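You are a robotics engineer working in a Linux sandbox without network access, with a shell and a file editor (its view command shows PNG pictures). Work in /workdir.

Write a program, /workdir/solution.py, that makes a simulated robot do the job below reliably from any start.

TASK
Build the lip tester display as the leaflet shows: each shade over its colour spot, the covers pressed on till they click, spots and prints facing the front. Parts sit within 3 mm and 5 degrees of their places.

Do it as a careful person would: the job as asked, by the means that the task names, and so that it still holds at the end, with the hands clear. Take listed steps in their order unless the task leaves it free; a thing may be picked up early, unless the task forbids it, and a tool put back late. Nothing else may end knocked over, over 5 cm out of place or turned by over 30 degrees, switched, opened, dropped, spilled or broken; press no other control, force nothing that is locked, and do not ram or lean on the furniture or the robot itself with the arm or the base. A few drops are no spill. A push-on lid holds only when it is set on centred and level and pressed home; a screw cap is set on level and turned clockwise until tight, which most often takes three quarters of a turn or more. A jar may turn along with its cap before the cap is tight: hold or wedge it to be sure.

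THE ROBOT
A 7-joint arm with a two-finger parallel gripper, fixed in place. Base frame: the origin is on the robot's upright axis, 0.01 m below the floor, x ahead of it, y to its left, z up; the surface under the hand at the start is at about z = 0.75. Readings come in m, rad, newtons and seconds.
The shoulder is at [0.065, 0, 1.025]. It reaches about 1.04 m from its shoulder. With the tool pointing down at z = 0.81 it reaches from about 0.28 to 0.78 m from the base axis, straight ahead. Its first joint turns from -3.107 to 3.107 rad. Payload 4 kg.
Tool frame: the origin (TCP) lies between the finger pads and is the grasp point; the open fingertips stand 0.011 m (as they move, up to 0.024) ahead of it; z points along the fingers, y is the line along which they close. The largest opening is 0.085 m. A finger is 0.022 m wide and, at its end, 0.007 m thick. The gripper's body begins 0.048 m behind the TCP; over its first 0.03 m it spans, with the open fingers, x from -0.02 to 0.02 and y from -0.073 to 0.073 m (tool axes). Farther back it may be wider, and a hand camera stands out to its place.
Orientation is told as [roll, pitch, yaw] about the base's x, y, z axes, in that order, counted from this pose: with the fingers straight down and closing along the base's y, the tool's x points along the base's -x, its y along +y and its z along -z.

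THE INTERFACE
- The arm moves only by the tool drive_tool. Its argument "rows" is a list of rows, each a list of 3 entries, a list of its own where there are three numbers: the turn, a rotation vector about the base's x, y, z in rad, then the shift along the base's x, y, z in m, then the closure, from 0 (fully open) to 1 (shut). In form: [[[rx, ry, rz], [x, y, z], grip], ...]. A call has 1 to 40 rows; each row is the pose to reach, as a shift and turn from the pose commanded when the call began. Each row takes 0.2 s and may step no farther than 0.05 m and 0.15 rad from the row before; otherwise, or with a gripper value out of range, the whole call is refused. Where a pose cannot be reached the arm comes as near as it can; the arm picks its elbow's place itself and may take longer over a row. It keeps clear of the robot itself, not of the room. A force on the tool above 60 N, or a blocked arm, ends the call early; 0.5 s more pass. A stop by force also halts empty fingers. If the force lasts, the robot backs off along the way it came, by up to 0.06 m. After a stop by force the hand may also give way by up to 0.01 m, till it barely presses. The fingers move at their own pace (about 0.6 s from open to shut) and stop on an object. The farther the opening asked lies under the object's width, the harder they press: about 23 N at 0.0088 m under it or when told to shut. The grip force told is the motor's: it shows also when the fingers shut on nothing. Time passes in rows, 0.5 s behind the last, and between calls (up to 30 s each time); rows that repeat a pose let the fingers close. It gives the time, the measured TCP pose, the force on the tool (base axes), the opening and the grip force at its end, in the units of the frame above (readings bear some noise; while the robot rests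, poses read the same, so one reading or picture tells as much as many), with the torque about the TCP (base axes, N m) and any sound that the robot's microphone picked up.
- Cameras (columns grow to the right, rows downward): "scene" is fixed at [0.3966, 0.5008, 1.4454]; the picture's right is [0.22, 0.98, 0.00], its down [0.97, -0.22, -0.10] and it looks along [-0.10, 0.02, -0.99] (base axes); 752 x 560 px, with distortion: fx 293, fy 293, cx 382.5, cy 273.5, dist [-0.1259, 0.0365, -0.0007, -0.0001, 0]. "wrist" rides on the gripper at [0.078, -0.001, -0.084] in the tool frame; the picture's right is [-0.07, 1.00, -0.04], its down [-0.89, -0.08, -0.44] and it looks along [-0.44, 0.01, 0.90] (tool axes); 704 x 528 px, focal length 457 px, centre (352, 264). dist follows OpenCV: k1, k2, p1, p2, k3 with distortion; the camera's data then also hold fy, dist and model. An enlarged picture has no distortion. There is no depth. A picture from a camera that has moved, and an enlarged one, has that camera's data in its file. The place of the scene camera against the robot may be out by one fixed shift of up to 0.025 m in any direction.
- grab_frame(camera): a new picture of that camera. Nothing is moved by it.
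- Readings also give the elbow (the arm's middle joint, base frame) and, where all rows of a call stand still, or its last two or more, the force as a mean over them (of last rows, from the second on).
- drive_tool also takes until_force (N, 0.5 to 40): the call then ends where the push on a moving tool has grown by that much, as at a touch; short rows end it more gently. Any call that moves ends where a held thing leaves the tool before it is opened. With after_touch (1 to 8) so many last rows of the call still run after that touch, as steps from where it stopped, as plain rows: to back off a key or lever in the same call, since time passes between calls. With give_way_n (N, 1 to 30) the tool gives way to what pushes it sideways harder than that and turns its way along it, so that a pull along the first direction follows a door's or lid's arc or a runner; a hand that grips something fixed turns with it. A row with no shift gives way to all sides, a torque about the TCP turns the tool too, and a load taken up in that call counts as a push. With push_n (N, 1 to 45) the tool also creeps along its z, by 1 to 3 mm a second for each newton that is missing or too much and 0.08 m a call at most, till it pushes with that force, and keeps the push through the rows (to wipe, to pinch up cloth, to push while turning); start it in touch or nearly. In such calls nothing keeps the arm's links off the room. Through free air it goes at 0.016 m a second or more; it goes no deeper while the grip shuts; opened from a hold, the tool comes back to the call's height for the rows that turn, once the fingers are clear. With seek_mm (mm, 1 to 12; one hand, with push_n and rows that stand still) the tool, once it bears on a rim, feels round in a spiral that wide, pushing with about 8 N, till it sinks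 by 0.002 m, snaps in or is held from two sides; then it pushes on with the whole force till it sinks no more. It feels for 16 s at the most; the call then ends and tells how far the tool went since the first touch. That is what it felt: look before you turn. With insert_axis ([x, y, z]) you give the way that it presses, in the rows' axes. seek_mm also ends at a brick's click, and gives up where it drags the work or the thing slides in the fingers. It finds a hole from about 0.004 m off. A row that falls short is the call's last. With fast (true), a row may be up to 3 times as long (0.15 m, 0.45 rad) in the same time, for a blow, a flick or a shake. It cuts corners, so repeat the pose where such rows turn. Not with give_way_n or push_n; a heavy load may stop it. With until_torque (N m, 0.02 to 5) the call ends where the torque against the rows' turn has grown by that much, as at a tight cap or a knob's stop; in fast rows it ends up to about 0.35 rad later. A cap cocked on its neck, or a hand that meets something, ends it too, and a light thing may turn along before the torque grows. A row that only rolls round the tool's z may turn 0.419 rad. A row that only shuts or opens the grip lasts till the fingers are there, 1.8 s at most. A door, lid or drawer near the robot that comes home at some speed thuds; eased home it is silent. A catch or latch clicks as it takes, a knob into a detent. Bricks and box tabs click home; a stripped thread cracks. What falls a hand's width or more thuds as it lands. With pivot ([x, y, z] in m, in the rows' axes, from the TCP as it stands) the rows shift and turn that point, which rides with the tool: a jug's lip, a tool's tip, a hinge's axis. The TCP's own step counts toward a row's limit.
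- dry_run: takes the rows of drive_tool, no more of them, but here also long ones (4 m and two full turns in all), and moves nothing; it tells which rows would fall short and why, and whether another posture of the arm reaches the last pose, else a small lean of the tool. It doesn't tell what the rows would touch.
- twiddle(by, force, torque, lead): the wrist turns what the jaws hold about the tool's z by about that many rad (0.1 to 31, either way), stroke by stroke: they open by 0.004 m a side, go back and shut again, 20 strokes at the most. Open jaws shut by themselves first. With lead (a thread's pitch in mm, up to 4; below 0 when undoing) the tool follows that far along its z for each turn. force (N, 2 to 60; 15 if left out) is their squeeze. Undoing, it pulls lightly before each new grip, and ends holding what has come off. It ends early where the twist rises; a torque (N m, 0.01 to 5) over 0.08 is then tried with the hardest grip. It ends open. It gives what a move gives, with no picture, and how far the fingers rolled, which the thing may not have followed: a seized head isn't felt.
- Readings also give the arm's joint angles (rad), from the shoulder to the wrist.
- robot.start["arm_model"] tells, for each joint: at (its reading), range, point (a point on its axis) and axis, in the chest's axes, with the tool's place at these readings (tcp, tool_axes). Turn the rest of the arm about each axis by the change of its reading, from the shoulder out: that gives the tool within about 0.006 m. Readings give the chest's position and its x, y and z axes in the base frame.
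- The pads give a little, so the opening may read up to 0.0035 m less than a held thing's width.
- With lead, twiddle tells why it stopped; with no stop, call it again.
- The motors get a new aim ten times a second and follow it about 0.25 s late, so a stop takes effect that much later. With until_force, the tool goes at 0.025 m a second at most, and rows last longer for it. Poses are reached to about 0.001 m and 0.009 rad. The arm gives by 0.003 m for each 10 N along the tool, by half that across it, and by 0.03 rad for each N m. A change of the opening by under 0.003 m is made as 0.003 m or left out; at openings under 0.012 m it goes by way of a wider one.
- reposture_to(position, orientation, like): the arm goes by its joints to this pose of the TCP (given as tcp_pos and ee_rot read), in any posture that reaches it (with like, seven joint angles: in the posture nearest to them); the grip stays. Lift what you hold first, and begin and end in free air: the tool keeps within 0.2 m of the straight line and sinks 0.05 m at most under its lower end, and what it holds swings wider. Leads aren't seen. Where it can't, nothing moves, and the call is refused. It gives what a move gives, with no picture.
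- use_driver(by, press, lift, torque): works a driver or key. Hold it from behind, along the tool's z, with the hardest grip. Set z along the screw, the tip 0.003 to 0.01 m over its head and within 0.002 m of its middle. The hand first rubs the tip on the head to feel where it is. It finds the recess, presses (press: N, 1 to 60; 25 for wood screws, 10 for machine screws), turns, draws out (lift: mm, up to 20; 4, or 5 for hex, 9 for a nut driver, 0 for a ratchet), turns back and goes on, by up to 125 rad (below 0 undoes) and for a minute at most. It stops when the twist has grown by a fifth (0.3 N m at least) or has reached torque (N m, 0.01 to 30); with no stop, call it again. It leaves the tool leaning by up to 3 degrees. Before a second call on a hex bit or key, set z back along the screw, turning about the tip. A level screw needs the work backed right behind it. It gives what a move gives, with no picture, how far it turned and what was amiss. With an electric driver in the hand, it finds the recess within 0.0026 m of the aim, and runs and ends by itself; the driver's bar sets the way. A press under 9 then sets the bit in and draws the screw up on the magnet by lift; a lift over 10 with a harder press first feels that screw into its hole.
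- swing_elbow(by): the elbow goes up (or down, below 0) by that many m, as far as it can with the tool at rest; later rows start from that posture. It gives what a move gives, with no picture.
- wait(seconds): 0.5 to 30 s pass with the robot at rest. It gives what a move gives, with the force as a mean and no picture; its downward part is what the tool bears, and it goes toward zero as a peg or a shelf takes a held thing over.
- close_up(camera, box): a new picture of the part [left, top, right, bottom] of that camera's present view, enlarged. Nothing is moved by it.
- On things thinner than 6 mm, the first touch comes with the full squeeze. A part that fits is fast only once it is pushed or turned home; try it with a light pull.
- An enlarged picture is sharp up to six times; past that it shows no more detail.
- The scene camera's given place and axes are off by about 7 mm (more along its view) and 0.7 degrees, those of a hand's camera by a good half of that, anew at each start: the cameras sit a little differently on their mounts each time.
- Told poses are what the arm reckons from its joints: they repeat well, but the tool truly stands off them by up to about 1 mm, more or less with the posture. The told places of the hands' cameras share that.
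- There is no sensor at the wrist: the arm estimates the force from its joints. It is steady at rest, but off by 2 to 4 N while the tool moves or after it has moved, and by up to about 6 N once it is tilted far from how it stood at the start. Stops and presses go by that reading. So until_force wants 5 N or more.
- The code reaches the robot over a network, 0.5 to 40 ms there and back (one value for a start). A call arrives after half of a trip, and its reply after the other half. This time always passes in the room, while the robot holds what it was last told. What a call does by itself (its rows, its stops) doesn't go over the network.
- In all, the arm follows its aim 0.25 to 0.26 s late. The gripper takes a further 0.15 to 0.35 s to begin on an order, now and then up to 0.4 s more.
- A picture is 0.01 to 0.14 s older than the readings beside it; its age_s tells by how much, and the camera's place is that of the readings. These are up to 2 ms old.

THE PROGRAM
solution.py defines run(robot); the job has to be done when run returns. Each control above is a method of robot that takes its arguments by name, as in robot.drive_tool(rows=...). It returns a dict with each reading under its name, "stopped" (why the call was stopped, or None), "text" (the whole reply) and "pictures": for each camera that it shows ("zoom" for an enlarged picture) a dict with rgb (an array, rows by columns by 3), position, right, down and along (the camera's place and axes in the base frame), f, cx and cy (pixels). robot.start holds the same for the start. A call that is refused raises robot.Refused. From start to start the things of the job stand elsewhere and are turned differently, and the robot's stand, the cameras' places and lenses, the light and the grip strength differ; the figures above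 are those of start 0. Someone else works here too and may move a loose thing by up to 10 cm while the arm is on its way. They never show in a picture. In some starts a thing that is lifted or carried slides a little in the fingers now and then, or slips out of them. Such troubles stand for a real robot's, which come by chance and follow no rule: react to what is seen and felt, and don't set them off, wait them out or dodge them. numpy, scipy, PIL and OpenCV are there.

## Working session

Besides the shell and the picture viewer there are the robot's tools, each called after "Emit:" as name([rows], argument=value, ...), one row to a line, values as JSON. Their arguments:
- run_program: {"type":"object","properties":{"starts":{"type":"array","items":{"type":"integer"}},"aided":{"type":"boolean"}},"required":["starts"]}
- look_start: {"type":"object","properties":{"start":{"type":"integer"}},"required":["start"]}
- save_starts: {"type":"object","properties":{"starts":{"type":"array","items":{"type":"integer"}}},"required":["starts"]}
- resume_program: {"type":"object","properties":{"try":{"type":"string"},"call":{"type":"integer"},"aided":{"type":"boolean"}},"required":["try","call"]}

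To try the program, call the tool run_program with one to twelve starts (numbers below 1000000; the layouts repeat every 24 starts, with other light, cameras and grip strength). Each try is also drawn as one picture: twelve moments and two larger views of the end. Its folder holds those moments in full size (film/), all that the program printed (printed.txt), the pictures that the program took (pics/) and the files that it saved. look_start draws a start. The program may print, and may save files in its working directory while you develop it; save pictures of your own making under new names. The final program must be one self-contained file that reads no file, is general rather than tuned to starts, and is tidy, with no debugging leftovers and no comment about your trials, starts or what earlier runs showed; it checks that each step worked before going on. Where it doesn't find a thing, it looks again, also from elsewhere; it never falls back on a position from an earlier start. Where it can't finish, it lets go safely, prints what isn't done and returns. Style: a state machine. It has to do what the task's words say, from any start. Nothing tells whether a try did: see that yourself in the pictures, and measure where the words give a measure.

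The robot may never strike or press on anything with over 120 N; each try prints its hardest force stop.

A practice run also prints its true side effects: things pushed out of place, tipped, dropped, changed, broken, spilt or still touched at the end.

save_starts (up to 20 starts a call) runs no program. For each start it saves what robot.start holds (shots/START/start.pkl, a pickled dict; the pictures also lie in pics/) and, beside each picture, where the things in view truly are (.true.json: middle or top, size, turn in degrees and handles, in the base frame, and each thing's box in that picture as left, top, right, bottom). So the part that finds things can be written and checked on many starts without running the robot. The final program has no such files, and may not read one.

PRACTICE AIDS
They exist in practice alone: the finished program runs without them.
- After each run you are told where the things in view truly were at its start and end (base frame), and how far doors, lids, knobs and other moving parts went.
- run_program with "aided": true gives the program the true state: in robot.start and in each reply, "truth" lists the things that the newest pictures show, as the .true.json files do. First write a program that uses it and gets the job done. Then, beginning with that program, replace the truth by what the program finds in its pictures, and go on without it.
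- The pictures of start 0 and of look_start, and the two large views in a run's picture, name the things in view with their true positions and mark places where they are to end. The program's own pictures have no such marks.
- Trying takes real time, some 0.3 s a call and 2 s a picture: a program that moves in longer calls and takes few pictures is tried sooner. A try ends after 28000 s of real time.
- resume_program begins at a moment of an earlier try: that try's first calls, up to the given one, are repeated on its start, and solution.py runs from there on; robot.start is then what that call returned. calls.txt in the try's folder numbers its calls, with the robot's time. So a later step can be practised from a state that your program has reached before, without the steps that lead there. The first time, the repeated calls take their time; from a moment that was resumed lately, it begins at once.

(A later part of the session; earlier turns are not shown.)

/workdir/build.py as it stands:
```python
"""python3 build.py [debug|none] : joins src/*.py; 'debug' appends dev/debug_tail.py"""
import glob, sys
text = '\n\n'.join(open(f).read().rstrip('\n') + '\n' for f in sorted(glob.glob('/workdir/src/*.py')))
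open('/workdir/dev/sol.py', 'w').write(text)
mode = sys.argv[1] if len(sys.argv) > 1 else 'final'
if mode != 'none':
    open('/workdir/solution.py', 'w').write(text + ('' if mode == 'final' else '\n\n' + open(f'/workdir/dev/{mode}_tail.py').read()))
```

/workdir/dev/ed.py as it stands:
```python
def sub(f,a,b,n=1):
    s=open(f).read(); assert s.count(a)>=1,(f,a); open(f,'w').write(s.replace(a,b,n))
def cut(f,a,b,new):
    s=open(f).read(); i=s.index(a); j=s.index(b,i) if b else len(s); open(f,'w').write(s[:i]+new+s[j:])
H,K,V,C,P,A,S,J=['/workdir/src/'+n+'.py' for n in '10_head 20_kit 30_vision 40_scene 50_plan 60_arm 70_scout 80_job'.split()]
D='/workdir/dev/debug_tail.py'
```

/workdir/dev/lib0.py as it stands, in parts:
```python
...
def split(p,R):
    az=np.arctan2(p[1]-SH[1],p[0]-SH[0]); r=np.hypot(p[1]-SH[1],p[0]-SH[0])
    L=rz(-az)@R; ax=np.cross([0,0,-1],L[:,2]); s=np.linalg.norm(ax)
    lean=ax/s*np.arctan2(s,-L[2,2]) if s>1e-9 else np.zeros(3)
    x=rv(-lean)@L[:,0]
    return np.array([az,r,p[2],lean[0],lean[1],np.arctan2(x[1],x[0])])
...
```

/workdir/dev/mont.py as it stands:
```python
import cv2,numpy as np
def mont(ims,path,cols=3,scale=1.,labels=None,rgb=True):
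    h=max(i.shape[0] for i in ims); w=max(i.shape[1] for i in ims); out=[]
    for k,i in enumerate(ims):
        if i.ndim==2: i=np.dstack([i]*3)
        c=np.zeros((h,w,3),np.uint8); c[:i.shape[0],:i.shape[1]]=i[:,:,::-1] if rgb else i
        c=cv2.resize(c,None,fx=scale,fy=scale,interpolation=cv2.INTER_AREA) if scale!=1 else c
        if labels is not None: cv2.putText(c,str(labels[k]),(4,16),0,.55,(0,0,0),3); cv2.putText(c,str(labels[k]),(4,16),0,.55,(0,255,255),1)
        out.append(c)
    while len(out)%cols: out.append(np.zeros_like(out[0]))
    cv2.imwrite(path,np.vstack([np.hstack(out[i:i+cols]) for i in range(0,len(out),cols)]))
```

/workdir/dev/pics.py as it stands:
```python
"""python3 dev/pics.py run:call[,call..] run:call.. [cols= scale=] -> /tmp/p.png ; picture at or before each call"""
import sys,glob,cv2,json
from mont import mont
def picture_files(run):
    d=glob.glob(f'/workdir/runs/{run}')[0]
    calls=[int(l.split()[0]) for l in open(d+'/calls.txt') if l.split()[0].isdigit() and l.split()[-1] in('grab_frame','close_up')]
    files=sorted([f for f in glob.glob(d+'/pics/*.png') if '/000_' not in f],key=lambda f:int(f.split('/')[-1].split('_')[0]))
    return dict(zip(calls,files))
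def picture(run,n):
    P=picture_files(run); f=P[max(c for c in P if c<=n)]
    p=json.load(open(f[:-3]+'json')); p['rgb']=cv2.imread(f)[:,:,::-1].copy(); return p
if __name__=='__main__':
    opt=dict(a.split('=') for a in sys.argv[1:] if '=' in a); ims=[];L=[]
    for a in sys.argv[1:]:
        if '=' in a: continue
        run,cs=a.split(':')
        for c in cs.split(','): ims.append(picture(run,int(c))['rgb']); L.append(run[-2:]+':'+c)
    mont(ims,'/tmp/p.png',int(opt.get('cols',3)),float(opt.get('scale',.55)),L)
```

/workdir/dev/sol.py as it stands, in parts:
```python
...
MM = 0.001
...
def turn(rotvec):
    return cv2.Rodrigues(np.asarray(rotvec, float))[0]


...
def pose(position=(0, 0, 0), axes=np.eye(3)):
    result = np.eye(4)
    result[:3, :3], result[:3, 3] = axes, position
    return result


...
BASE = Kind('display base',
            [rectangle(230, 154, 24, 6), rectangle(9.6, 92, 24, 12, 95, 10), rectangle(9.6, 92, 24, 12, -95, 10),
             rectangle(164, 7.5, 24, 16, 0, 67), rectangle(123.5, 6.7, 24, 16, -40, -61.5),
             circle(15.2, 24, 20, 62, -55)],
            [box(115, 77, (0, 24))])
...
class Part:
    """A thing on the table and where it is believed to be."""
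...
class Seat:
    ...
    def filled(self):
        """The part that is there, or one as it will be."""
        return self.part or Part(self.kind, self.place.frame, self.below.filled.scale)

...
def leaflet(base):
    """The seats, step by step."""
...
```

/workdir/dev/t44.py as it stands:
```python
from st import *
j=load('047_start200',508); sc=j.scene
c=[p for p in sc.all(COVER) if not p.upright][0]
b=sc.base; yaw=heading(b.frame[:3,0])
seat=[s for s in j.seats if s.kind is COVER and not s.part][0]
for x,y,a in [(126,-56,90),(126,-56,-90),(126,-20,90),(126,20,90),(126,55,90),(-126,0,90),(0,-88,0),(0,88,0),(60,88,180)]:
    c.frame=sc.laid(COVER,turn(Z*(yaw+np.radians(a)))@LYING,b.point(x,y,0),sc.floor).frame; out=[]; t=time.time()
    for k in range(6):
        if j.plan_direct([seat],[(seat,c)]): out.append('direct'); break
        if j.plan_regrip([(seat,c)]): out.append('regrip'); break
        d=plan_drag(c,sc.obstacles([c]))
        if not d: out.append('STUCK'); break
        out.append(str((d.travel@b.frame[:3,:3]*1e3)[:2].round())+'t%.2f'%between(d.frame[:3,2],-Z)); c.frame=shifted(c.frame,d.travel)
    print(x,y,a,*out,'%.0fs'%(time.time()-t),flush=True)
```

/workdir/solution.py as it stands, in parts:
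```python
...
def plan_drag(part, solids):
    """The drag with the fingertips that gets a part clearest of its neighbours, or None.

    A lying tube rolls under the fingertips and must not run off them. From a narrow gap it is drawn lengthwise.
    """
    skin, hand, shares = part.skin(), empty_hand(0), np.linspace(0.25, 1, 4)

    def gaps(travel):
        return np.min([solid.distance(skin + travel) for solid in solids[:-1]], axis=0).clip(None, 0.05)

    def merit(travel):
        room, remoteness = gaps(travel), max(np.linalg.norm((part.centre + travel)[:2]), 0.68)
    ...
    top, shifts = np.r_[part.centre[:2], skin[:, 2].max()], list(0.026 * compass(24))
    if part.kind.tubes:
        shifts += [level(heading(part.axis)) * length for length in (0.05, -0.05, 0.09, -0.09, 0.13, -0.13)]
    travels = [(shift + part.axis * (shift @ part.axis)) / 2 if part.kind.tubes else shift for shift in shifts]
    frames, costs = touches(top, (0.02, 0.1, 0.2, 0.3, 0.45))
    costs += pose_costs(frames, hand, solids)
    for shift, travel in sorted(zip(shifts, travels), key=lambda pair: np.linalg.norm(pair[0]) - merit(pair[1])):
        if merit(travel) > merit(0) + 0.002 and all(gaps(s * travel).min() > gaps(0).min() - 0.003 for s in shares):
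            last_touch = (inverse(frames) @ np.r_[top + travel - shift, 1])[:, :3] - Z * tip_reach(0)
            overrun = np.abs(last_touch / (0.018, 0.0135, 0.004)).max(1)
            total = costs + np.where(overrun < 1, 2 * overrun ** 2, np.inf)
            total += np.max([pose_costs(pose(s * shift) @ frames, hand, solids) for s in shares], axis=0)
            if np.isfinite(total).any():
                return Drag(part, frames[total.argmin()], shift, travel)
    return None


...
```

View /tmp/p.png

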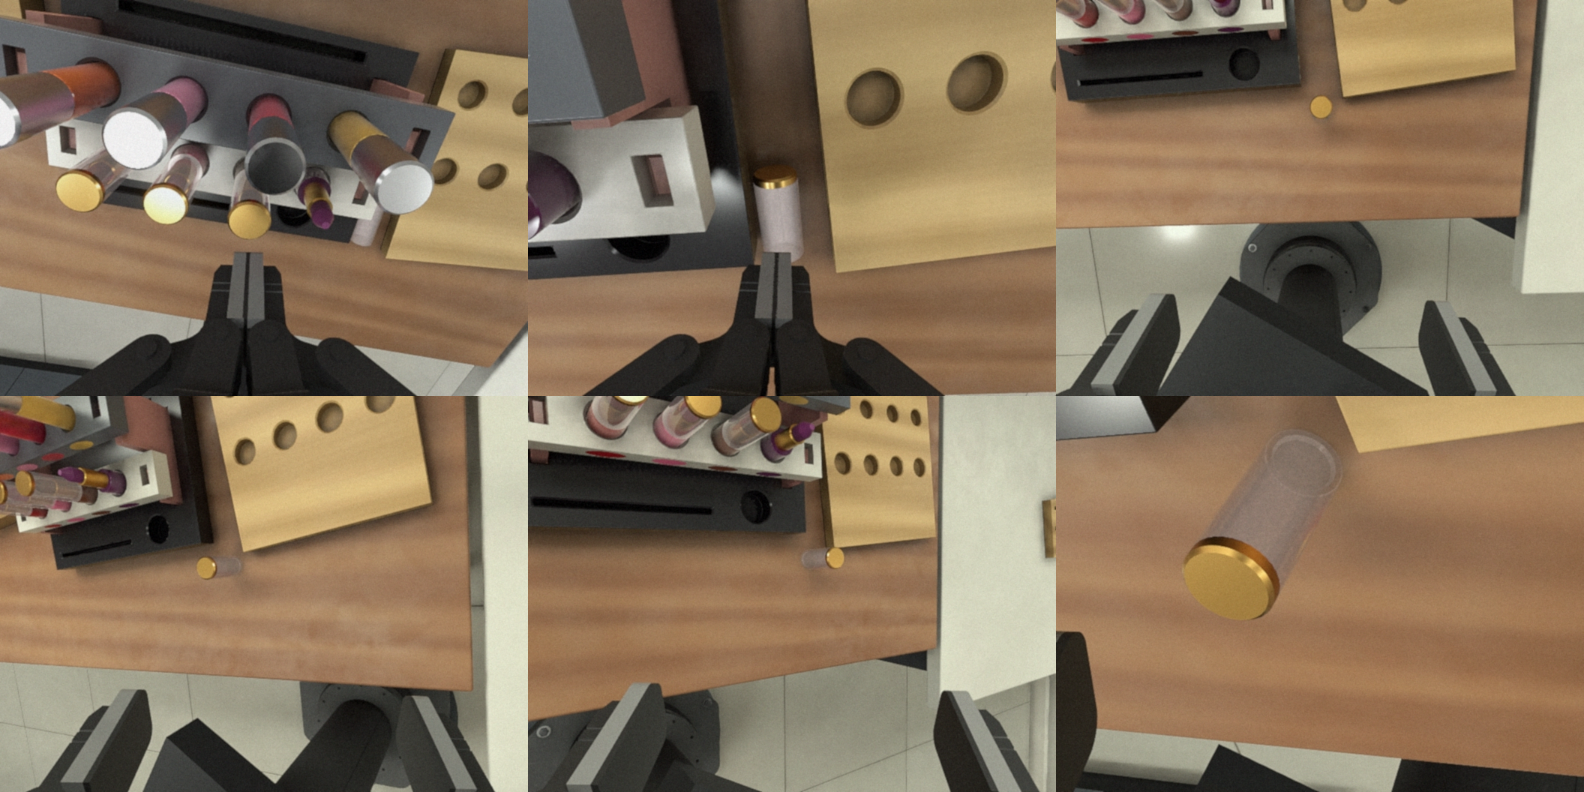

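```bash
cd /workdir/dev && export OMP_NUM_THREADS=1 && cat > /tmp/e.py <<'E'
from ed import *
sub(P,'''            last_touch = (inverse''','''            shift, travel = np.array([shift, travel]) * min(1, 0.032 / np.linalg.norm(shift))
            last_touch = (inverse''')
sub(P,"From a narrow gap it is drawn lengthwise.","Out of a gap it goes lengthwise, by stages.")
E
PYTHONPATH=$PYTHONPATH:. python3 /tmp/e.py && python3 ../build.py && python3 t44.py; cd ..; awk 'length>120' solution.py | wc -l; md5sum solution.py; tail -4 solution.py
```

```text
126 -56 90 [  8. -20.]t0.02 regrip 18s
126 -56 -90 [  8. -20.]t0.02 direct 8s
126 -20 90 [  8. -20.]t0.02 [ -0. -32.]t0.00 regrip 24s
126 20 90 [  5. -24.]t0.45 [  2. -26.]t0.00 [ -0. -32.]t0.00 [  2. -26.]t0.00 regrip 35s
126 55 90 [ 1. 26.]t0.02 direct 4s
-126 0 90 [ -5. -24.]t0.02 [-12. -10.]t0.00 direct 12s
0 -88 0 [ -3. -13.]t0.02 [ -3. -13.]t0.10 direct 24s
0 88 0 [26.  2.]t0.45 [20.  8.]t0.30 [ 3. 13.]t0.10 direct 42s
60 88 180 [-26.   1.]t0.45 [ 3. 13.]t0.02 [ 3. 13.]t0.10 [20.  8.]t0.02 direct 49s
0
6e23a7e9c2045024872d78e8a69b2537  solution.py


def run(robot):
    Job(robot).run()
```

Emit:
run_program(starts=[300,301,302,303,304,305,306])

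```text
start 300: the program ran to its end; ended at 1100 s after 642 calls; force stops 0; side effects: none; picture: runs/050_start300/film.png
truly, at the start (base frame, m): display base middle [0.377, 0.404, 0.742], turned 73.0 degrees; stepped side panel middle [0.31, 0.725, 0.781], turned -124.0 degrees; stepped side panel middle [0.288, 0.691, 0.781], turned 56.0 degrees; lipstick bar middle [0.148, 0.547, 0.739], turned -43.0 degrees; gloss bar middle [0.21, 0.589, 0.739], turned -52.0 degrees; header card middle [0.331, 0.757, 0.839], turned 146.0 degrees; price strip middle [0.266, 0.659, 0.755], turned -34.0 degrees; matt lipstick middle [0.465, 0.142, 0.765], turned 93.0 degrees; matt lipstick middle [0.518, 0.604, 0.765], turned 92.0 degrees; matt lipstick middle [0.419, 0.188, 0.765], turned -101.0 degrees; matt lipstick middle [0.596, 0.125, 0.765], turned -19.0 degrees; sealed lip gloss middle [0.67, 0.271, 0.778], turned 70.0 degrees; sealed lip gloss middle [0.624, 0.345, 0.778], turned 84.0 degrees; sealed lip gloss middle [0.694, 0.235, 0.778], turned -167.0 degrees; sealed lip gloss middle [0.647, 0.308, 0.778], turned 162.0 degrees; wand cup middle [0.533, 0.107, 0.763], turned 159.0 degrees
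truly, at the end (base frame, m): display base middle [0.377, 0.404, 0.742], turned 73.0 degrees; stepped side panel middle [0.338, 0.313, 0.784], turned 73.0 degrees; stepped side panel middle [0.397, 0.502, 0.784], turned 73.0 degrees; lipstick bar middle [0.392, 0.401, 0.785], turned 73.0 degrees; gloss bar middle [0.346, 0.414, 0.827], turned 73.0 degrees; header card middle [0.311, 0.424, 0.842], turned 73.0 degrees; price strip middle [0.425, 0.345, 0.758], turned 73.0 degrees; matt lipstick middle [0.374, 0.341, 0.816], turned -150.0 degrees; matt lipstick middle [0.386, 0.381, 0.816], turned 156.0 degrees; matt lipstick middle [0.398, 0.421, 0.816], turned -179.0 degrees; matt lipstick middle [0.411, 0.461, 0.816], turned 39.0 degrees; sealed lip gloss middle [0.328, 0.354, 0.865], turned 98.0 degrees; sealed lip gloss middle [0.34, 0.393, 0.865], turned 113.0 degrees; sealed lip gloss middle [0.352, 0.434, 0.865], turned -134.0 degrees; sealed lip gloss middle [0.364, 0.473, 0.865], turned -169.0 degrees; wand cup middle [0.451, 0.449, 0.771], turned 135.0 degrees
pick: the gloss bar is not between the fingers
carry: the lipstick slipped out of the fingers
pick: the price strip slipped out of the fingers
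The display is built.

start 301: the program ran to its end; ended at 867 s after 510 calls; force stops 0; side effects: none; picture: runs/050_start301/film.png
truly, at the start (base frame, m): display base middle [0.52, 0.384, 0.753], turned 39.0 degrees; stepped side panel middle [0.447, 0.603, 0.791], turned -154.0 degrees; stepped side panel middle [0.411, 0.586, 0.791], turned -154.0 degrees; lipstick bar middle [0.223, 0.401, 0.75], turned -51.0 degrees; gloss bar middle [0.286, 0.498, 0.75], turned -62.0 degrees; header card middle [0.481, 0.62, 0.848], turned 116.0 degrees; price strip middle [0.377, 0.569, 0.765], turned -64.0 degrees; matt lipstick middle [0.657, 0.316, 0.775], turned -118.0 degrees; matt lipstick middle [0.501, -0.018, 0.775], turned 165.0 degrees; matt lipstick middle [0.713, 0.205, 0.775], turned 46.0 degrees; matt lipstick middle [0.479, 0.195, 0.775], turned -10.0 degrees; sealed lip gloss middle [0.589, 0.166, 0.787], turned 25.0 degrees; sealed lip gloss middle [0.621, 0.137, 0.787], turned 114.0 degrees; sealed lip gloss middle [0.684, 0.079, 0.787], turned -180.0 degrees; sealed lip gloss middle [0.652, 0.108, 0.787], turned 8.0 degrees; wand cup middle [0.381, 0.234, 0.773], turned -45.0 degrees
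truly, at the end (base frame, m): display base middle [0.52, 0.384, 0.753], turned 39.0 degrees; stepped side panel middle [0.438, 0.332, 0.794], turned 39.0 degrees; stepped side panel middle [0.59, 0.453, 0.794], turned 39.0 degrees; lipstick bar middle [0.53, 0.373, 0.795], turned 39.0 degrees; gloss bar middle [0.501, 0.41, 0.835], turned 38.0 degrees; header card middle [0.478, 0.437, 0.851], turned 39.0 degrees; price strip middle [0.528, 0.311, 0.768], turned 39.0 degrees; matt lipstick middle [0.482, 0.335, 0.825], turned -50.0 degrees; matt lipstick middle [0.514, 0.361, 0.825], turned -95.0 degrees; matt lipstick middle [0.546, 0.387, 0.825], turned 131.0 degrees; matt lipstick middle [0.579, 0.412, 0.825], turned -66.0 degrees; sealed lip gloss middle [0.453, 0.372, 0.873], turned 43.0 degrees; sealed lip gloss middle [0.485, 0.398, 0.873], turned 138.0 degrees; sealed lip gloss middle [0.517, 0.423, 0.873], turned -142.0 degrees; sealed lip gloss middle [0.549, 0.448, 0.873], turned 46.0 degrees; wand cup middle [0.605, 0.38, 0.781], turned -134.0 degrees
The display is built.

start 302: the program ran to its end; ended at 780 s after 467 calls; force stops 0; side effects: none; picture: runs/050_start302/film.png
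truly, at the start (base frame, m): display base middle [0.262, 0.483, 0.755], turned -53.0 degrees; stepped side panel middle [0.097, 0.706, 0.792], turned -155.0 degrees; stepped side panel middle [0.062, 0.689, 0.792], turned 25.0 degrees; lipstick bar middle [-0.062, 0.532, 0.752], turned -48.0 degrees; gloss bar middle [0.032, 0.542, 0.752], turned -47.0 degrees; header card middle [0.131, 0.722, 0.849], turned 115.0 degrees; price strip middle [0.028, 0.673, 0.767], turned -65.0 degrees; matt lipstick middle [0.316, 0.192, 0.777], turned -143.0 degrees; matt lipstick middle [0.367, 0.554, 0.777], turned 121.0 degrees; matt lipstick middle [0.456, 0.539, 0.777], turned -68.0 degrees; matt lipstick middle [0.27, 0.665, 0.777], turned -2.0 degrees; sealed lip gloss middle [0.518, 0.353, 0.789], turned -174.0 degrees; sealed lip gloss middle [0.554, 0.332, 0.789], turned -98.0 degrees; sealed lip gloss middle [0.481, 0.375, 0.789], turned -102.0 degrees; sealed lip gloss middle [0.445, 0.397, 0.789], turned 124.0 degrees; wand cup middle [0.183, 0.361, 0.775], turned -162.0 degrees
truly, at the end (base frame, m): display base middle [0.262, 0.483, 0.755], turned -53.0 degrees; stepped side panel middle [0.327, 0.412, 0.795], turned -54.0 degrees; stepped side panel middle [0.213, 0.567, 0.795], turned -53.0 degrees; lipstick bar middle [0.25, 0.476, 0.796], turned -54.0 degrees; gloss bar middle [0.287, 0.502, 0.837], turned -54.0 degrees; header card middle [0.315, 0.524, 0.852], turned -53.0 degrees; price strip middle [0.188, 0.479, 0.77], turned -53.0 degrees; matt lipstick middle [0.214, 0.524, 0.826], turned -121.0 degrees; matt lipstick middle [0.238, 0.492, 0.826], turned 127.0 degrees; matt lipstick middle [0.262, 0.46, 0.826], turned -63.0 degrees; matt lipstick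 middle [0.286, 0.427, 0.826], turned -11.0 degrees; sealed lip gloss middle [0.251, 0.551, 0.874], turned -125.0 degrees; sealed lip gloss middle [0.275, 0.519, 0.874], turned -47.0 degrees; sealed lip gloss middle [0.299, 0.487, 0.874], turned -40.0 degrees; sealed lip gloss middle [0.322, 0.453, 0.874], turned 165.0 degrees; wand cup middle [0.255, 0.4, 0.783], turned -39.0 degrees
The display is built.

start 303: the program ran to its end; ended at 1085 s after 620 calls; force stops 0; side effects: none; picture: runs/050_start303/film.png
truly, at the start (base frame, m): display base middle [0.503, 0.274, 0.758], turned 93.0 degrees; stepped side panel middle [0.391, 0.533, 0.795], turned -169.0 degrees; stepped side panel middle [0.352, 0.525, 0.795], turned 11.0 degrees; lipstick bar middle [0.213, 0.325, 0.755], turned -50.0 degrees; gloss bar middle [0.25, 0.398, 0.755], turned -53.0 degrees; header card middle [0.428, 0.54, 0.852], turned 101.0 degrees; price strip middle [0.315, 0.519, 0.77], turned -79.0 degrees; matt lipstick middle [0.733, 0.031, 0.78], turned -17.0 degrees; matt lipstick middle [0.687, 0.205, 0.78], turned 43.0 degrees; matt lipstick middle [0.484, -0.105, 0.78], turned 38.0 degrees; matt lipstick middle [0.409, -0.029, 0.78], turned 116.0 degrees; sealed lip gloss middle [0.662, 0.1, 0.792], turned -115.0 degrees; sealed lip gloss middle [0.693, 0.02, 0.792], turned 25.0 degrees; sealed lip gloss middle [0.678, 0.06, 0.792], turned 45.0 degrees; sealed lip gloss middle [0.647, 0.14, 0.792], turned 166.0 degrees; wand cup middle [0.392, 0.117, 0.778], turned -5.0 degrees
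truly, at the end (base frame, m): display base middle [0.503, 0.274, 0.758], turned 93.0 degrees; stepped side panel middle [0.498, 0.177, 0.798], turned 93.0 degrees; stepped side panel middle [0.488, 0.37, 0.798], turned 93.0 degrees; lipstick bar middle [0.519, 0.274, 0.8], turned 93.0 degrees; gloss bar middle [0.472, 0.273, 0.84], turned 93.0 degrees; header card middle [0.435, 0.27, 0.856], turned 93.0 degrees; price strip middle [0.567, 0.237, 0.773], turned 93.0 degrees; matt lipstick middle [0.522, 0.214, 0.83], turned 0.0 degrees; matt lipstick middle [0.52, 0.254, 0.83], turned 44.0 degrees; matt lipstick middle [0.518, 0.295, 0.83], turned 26.0 degrees; matt lipstick middle [0.516, 0.336, 0.83], turned 133.0 degrees; sealed lip gloss middle [0.475, 0.213, 0.878], turned -82.0 degrees; sealed lip gloss middle [0.472, 0.253, 0.878], turned 58.0 degrees; sealed lip gloss middle [0.471, 0.294, 0.878], turned 105.0 degrees; sealed lip gloss middle [0.468, 0.334, 0.878], turned -146.0 degrees; wand cup middle [0.555, 0.34, 0.786], turned -21.0 degrees
pick: the cover is not between the fingers
The display is built.

start 304: the program ran to its end; ended at 914 s after 527 calls; force stops 0; side effects: none; picture: runs/050_start304/film.png
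truly, at the start (base frame, m): display base middle [0.247, 0.454, 0.759], turned 36.0 degrees; stepped side panel middle [0.182, 0.746, 0.794], turned -138.0 degrees; stepped side panel middle [0.154, 0.722, 0.794], turned -138.0 degrees; lipstick bar middle [-0.022, 0.489, 0.757], turned -45.0 degrees; gloss bar middle [0.029, 0.651, 0.757], turned -37.0 degrees; header card middle [0.208, 0.769, 0.847], turned 132.0 degrees; price strip middle [0.129, 0.699, 0.771], turned -48.0 degrees; matt lipstick middle [0.59, 0.338, 0.78], turned 46.0 degrees; matt lipstick middle [0.613, 0.41, 0.78], turned -85.0 degrees; matt lipstick middle [0.407, 0.579, 0.78], turned -19.0 degrees; matt lipstick middle [0.295, 0.236, 0.78], turned -119.0 degrees; sealed lip gloss middle [0.515, 0.291, 0.791], turned -22.0 degrees; sealed lip gloss middle [0.445, 0.387, 0.791], turned 73.0 degrees; sealed lip gloss middle [0.492, 0.323, 0.791], turned 160.0 degrees; sealed lip gloss middle [0.469, 0.355, 0.791], turned -48.0 degrees; wand cup middle [0.22, 0.236, 0.778], turned -46.0 degrees
truly, at the end (base frame, m): display base middle [0.247, 0.454, 0.759], turned 36.0 degrees; stepped side panel middle [0.17, 0.409, 0.797], turned 36.0 degrees; stepped side panel middle [0.314, 0.514, 0.797], turned 36.0 degrees; lipstick bar middle [0.257, 0.443, 0.798], turned 36.0 degrees; gloss bar middle [0.23, 0.478, 0.835], turned 36.0 degrees; header card middle [0.211, 0.505, 0.85], turned 36.0 degrees; price strip middle [0.251, 0.385, 0.774], turned 36.0 degrees; matt lipstick middle [0.211, 0.41, 0.826], turned 112.0 degrees; matt lipstick middle [0.242, 0.432, 0.826], turned -90.0 degrees; matt lipstick middle [0.272, 0.454, 0.826], turned 18.0 degrees; matt lipstick middle [0.302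, 0.477, 0.826], turned -52.0 degrees; sealed lip gloss middle [0.185, 0.445, 0.87], turned 15.0 degrees; sealed lip gloss middle [0.215, 0.467, 0.87], turned 94.0 degrees; sealed lip gloss middle [0.246, 0.49, 0.87], turned -131.0 degrees; sealed lip gloss middle [0.276, 0.512, 0.87], turned -69.0 degrees; wand cup middle [0.325, 0.448, 0.785], turned -159.0 degrees
pick: the cover is not between the fingers
The display is built.

start 305: the program ran to its end; ended at 999 s after 566 calls; force stops 0; side effects: none; picture: runs/050_start305/film.png
truly, at the start (base frame, m): display base middle [0.294, 0.554, 0.746], turned -129.0 degrees; stepped side panel middle [0.148, 0.727, 0.781], turned -154.0 degrees; stepped side panel middle [0.115, 0.711, 0.781], turned 26.0 degrees; lipstick bar middle [0.078, 0.462, 0.743], turned 130.0 degrees; gloss bar middle [0.033, 0.606, 0.743], turned -40.0 degrees; header card middle [0.179, 0.743, 0.833], turned 116.0 degrees; price strip middle [0.083, 0.696, 0.757], turned -64.0 degrees; matt lipstick middle [0.215, 0.412, 0.766], turned -161.0 degrees; matt lipstick middle [0.305, 0.354, 0.766], turned -76.0 degrees; matt lipstick middle [0.565, 0.468, 0.766], turned -19.0 degrees; matt lipstick middle [0.306, 0.299, 0.766], turned 45.0 degrees; sealed lip gloss middle [0.577, 0.343, 0.778], turned -10.0 degrees; sealed lip gloss middle [0.526, 0.404, 0.778], turned -45.0 degrees; sealed lip gloss middle [0.501, 0.434, 0.778], turned 177.0 degrees; sealed lip gloss middle [0.552, 0.373, 0.778], turned -162.0 degrees; wand cup middle [0.386, 0.218, 0.764], turned -17.0 degrees
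truly, at the end (base frame, m): display base middle [0.294, 0.554, 0.746], turned -129.0 degrees; stepped side panel middle [0.358, 0.618, 0.784], turned -129.0 degrees; stepped side panel middle [0.245, 0.479, 0.784], turned -129.0 degrees; lipstick bar middle [0.283, 0.564, 0.784], turned -129.0 degrees; gloss bar middle [0.317, 0.536, 0.822], turned -129.0 degrees; header card middle [0.343, 0.514, 0.836], turned -129.0 degrees; price strip middle [0.273, 0.619, 0.76], turned -129.0 degrees; matt lipstick middle [0.319, 0.608, 0.812], turned -109.0 degrees; matt lipstick middle [0.295, 0.579, 0.812], turned -144.0 degrees; matt lipstick middle [0.271, 0.55, 0.812], turned -63.0 degrees; matt lipstick middle [0.248, 0.52, 0.812], turned 159.0 degrees; sealed lip gloss middle [0.352, 0.58, 0.857], turned 54.0 degrees; sealed lip gloss middle [0.33, 0.551, 0.857], turned -80.0 degrees; sealed lip gloss middle [0.306, 0.522, 0.857], turned -169.0 degrees; sealed lip gloss middle [0.282, 0.493, 0.857], turned -126.0 degrees; wand cup middle [0.217, 0.541, 0.772], turned 88.0 degrees
carry: the lip gloss slipped out of the fingers
The display is built.

start 306: the program ran to its end; ended at 899 s after 525 calls; force stops 0; side effects: none; picture: runs/050_start306/film.png
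truly, at the start (base frame, m): display base middle [0.462, 0.315, 0.762], turned -73.0 degrees; stepped side panel middle [0.384, 0.571, 0.798], turned -166.0 degrees; stepped side panel middle [0.347, 0.562, 0.798], turned 14.0 degrees; lipstick bar middle [0.116, 0.459, 0.759], turned 126.0 degrees; gloss bar middle [0.241, 0.442, 0.759], turned -53.0 degrees; header card middle [0.42, 0.58, 0.853], turned 104.0 degrees; price strip middle [0.311, 0.553, 0.773], turned -76.0 degrees; matt lipstick middle [0.36, 0.195, 0.783], turned 43.0 degrees; matt lipstick middle [0.226, 0.334, 0.783], turned 46.0 degrees; matt lipstick middle [0.624, 0.33, 0.783], turned -54.0 degrees; matt lipstick middle [0.618, 0.418, 0.783], turned -172.0 degrees; sealed lip gloss middle [0.641, 0.187, 0.795], turned -126.0 degrees; sealed lip gloss middle [0.658, 0.149, 0.795], turned -149.0 degrees; sealed lip gloss middle [0.674, 0.11, 0.795], turned 80.0 degrees; sealed lip gloss middle [0.69, 0.072, 0.795], turned -155.0 degrees; wand cup middle [0.392, 0.148, 0.781], turned -135.0 degrees
truly, at the end (base frame, m): display base middle [0.462, 0.315, 0.762], turned -73.0 degrees; stepped side panel middle [0.499, 0.229, 0.801], turned -73.0 degrees; stepped side panel middle [0.445, 0.409, 0.801], turned -73.0 degrees; lipstick bar middle [0.45, 0.312, 0.802], turned -73.0 degrees; gloss bar middle [0.493, 0.325, 0.842], turned -73.0 degrees; header card middle [0.525, 0.335, 0.856], turned -73.0 degrees; price strip middle [0.394, 0.336, 0.776], turned -73.0 degrees; matt lipstick middle [0.433, 0.369, 0.831], turned 74.0 degrees; matt lipstick middle [0.444, 0.331, 0.831], turned -14.0 degrees; matt lipstick middle [0.455, 0.293, 0.831], turned -33.0 degrees; matt lipstick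 middle [0.467, 0.256, 0.831], turned -155.0 degrees; sealed lip gloss middle [0.475, 0.381, 0.878], turned -57.0 degrees; sealed lip gloss middle [0.486, 0.344, 0.878], turned -72.0 degrees; sealed lip gloss middle [0.498, 0.305, 0.878], turned 167.0 degrees; sealed lip gloss middle [0.509, 0.268, 0.878], turned -93.0 degrees; wand cup middle [0.429, 0.241, 0.789], turned -94.0 degrees
The display is built.
```

```bash
cd /workdir && ls runs/050_start300 && grep -l "truly" -r runs/050_start300 --include=*.txt --include=*.json | head; cd dev && python3 pics.py 050_start300:9999 050_start301:9999 050_start302:9999 050_start303:9999 050_start304:9999 050_start305:9999 050_start306:9999 cols=4 scale=0.62
```

```text
calls.txt
film
film.png
pics
printed.txt
solution.py
```

View /tmp/p.png

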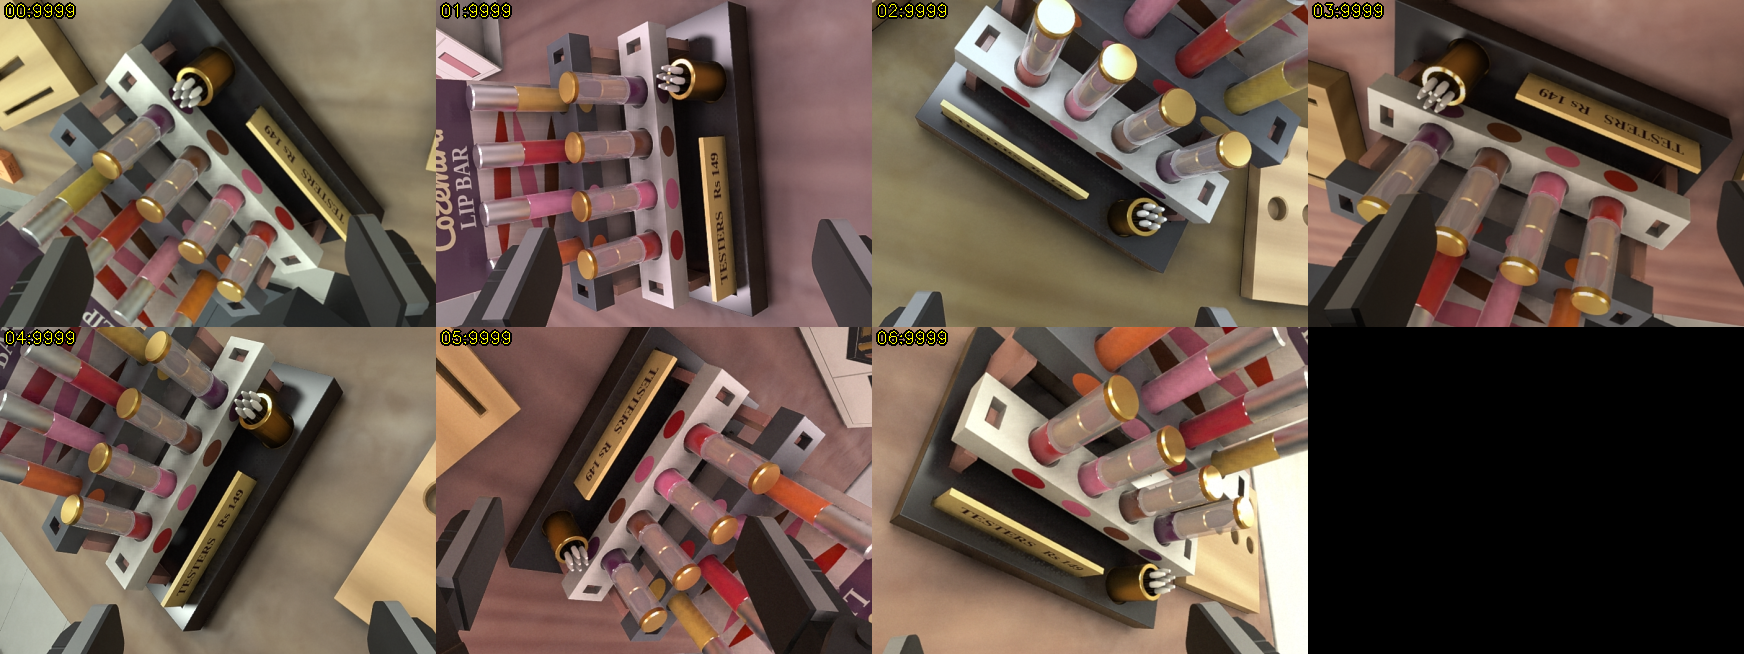

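```bash
cd /workdir/dev && cat > meas.py <<'E'
"""measures pasted end truths (mm): base x y z yaw, then 2 panels, 2 bars, header, strip, 4 lipsticks, 4 glosses, cup"""
import sys
from sol import *
for l in sys.stdin:
    if not l.strip(): continue
    v=np.array(l.split(),float); name,b,P=int(v[0]),v[1:5],v[5:].reshape(-1,3)*MM
    def errs(k):
        base=Part(BASE,pose(b[:3]*MM-Z*.012*k,turn(Z*np.radians(b[3]))),k); s=leaflet(base)
        C=np.array([x.filled.centre for x in s[0]+s[1]+s[2]+s[8]+s[7]+s[3]+s[4]+s[6]])
        if np.linalg.norm(C[0]-P[0])>.05: C[[0,1]]=C[[1,0]]
        return np.linalg.norm(C-P,axis=1)*1e3
    k=min(np.arange(.9,1.1,.001),key=lambda k:(errs(k)**2).sum()); e=errs(k)
    print(name,'scale %.3f max %.1f mm'%(k,e.max()),e.round(1))
E
python3 meas.py <<'E'
300 377 404 742 73 338 313 784 397 502 784 392 401 785 346 414 827 311 424 842 425 345 758 374 341 816 386 381 816 398 421 816 411 461 816 328 354 865 340 393 865 352 434 865 364 473 865 451 449 771
301 520 384 753 39 438 332 794 590 453 794 530 373 795 501 410 835 478 437 851 528 311 768 482 335 825 514 361 825 546 387 825 579 412 825 453 372 873 485 398 873 517 423 873 549 448 873 605 380 781
302 262 483 755 -53 327 412 795 213 567 795 250 476 796 287 502 837 315 524 852 188 479 770 214 524 826 238 492 826 262 460 826 286 427 826 251 551 874 275 519 874 299 487 874 322 453 874 255 400 783
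303 503 274 758 93 498 177 798 488 370 798 519 274 800 472 273 840 435 270 856 567 237 773 522 214 830 520 254 830 518 295 830 516 336 830 475 213 878 472 253 878 471 294 878 468 334 878 555 340 786
304 247 454 759 36 170 409 797 314 514 797 257 443 798 230 478 835 211 505 850 251 385 774 211 410 826 242 432 826 272 454 826 302 477 826 185 445 870 215 467 870 246 490 870 276 512 870 325 448 785
305 294 554 746 -129 358 618 784 245 479 784 283 564 784 317 536 822 343 514 836 273 619 760 319 608 812 295 579 812 271 550 812 248 520 812 352 580 857 330 551 857 306 522 857 282 493 857 217 541 772
306 462 315 762 -73 499 229 801 445 409 801 450 312 802 493 325 842 525 335 856 394 336 776 433 369 831 444 331 831 455 293 831 467 256 831 475 381 878 486 344 878 498 305 878 509 268 878 429 241 789
E
tail -3 ../runs/050_start300/calls.txt | cut -c1-250; grep -c snap ../runs/050*/calls.txt
```

```text
300 scale 1.044 max 1.9 mm [1.1 1.3 1.6 0.7 1.  1.3 1.6 1.6 1.7 1.9 0.8 0.9 0.5 0.5 0.4]
301 scale 1.020 max 2.3 mm [1.3 1.3 1.  1.7 1.  1.5 1.4 1.7 2.1 2.3 1.7 2.2 1.8 1.7 0.6]
302 scale 1.008 max 2.2 mm [0.9 1.6 2.1 0.5 1.  1.1 1.9 2.  2.2 1.4 0.7 0.9 1.1 2.  0.5]
303 scale 1.017 max 1.8 mm [0.2 0.3 1.1 1.3 0.6 0.7 0.7 0.9 0.9 1.  1.8 1.  1.7 0.8 0.6]
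304 scale 0.943 max 2.1 mm [1.3 0.8 1.8 0.6 1.2 1.  1.7 2.1 1.6 1.6 1.3 0.7 1.5 1.  1.6]
305 scale 0.940 max 1.8 mm [1.1 0.9 1.3 0.6 0.4 0.7 1.4 1.5 1.8 1.1 1.  1.6 1.5 1.6 0.3]
306 scale 0.983 max 3.0 mm [0.6 2.  2.5 1.7 0.8 1.8 3.  2.4 1.8 2.5 0.9 1.2 0.7 0.5 0.9]
640 1096.7 s drive_tool
641 1096.7 s close_up
642 1100.1 s drive_tool
../runs/050_start300/calls.txt:0
../runs/050_start301/calls.txt:0
../runs/050_start302/calls.txt:0
../runs/050_start303/calls.txt:0
../runs/050_start304/calls.txt:0
../runs/050_start305/calls.txt:0
../runs/050_start306/calls.txt:0
```

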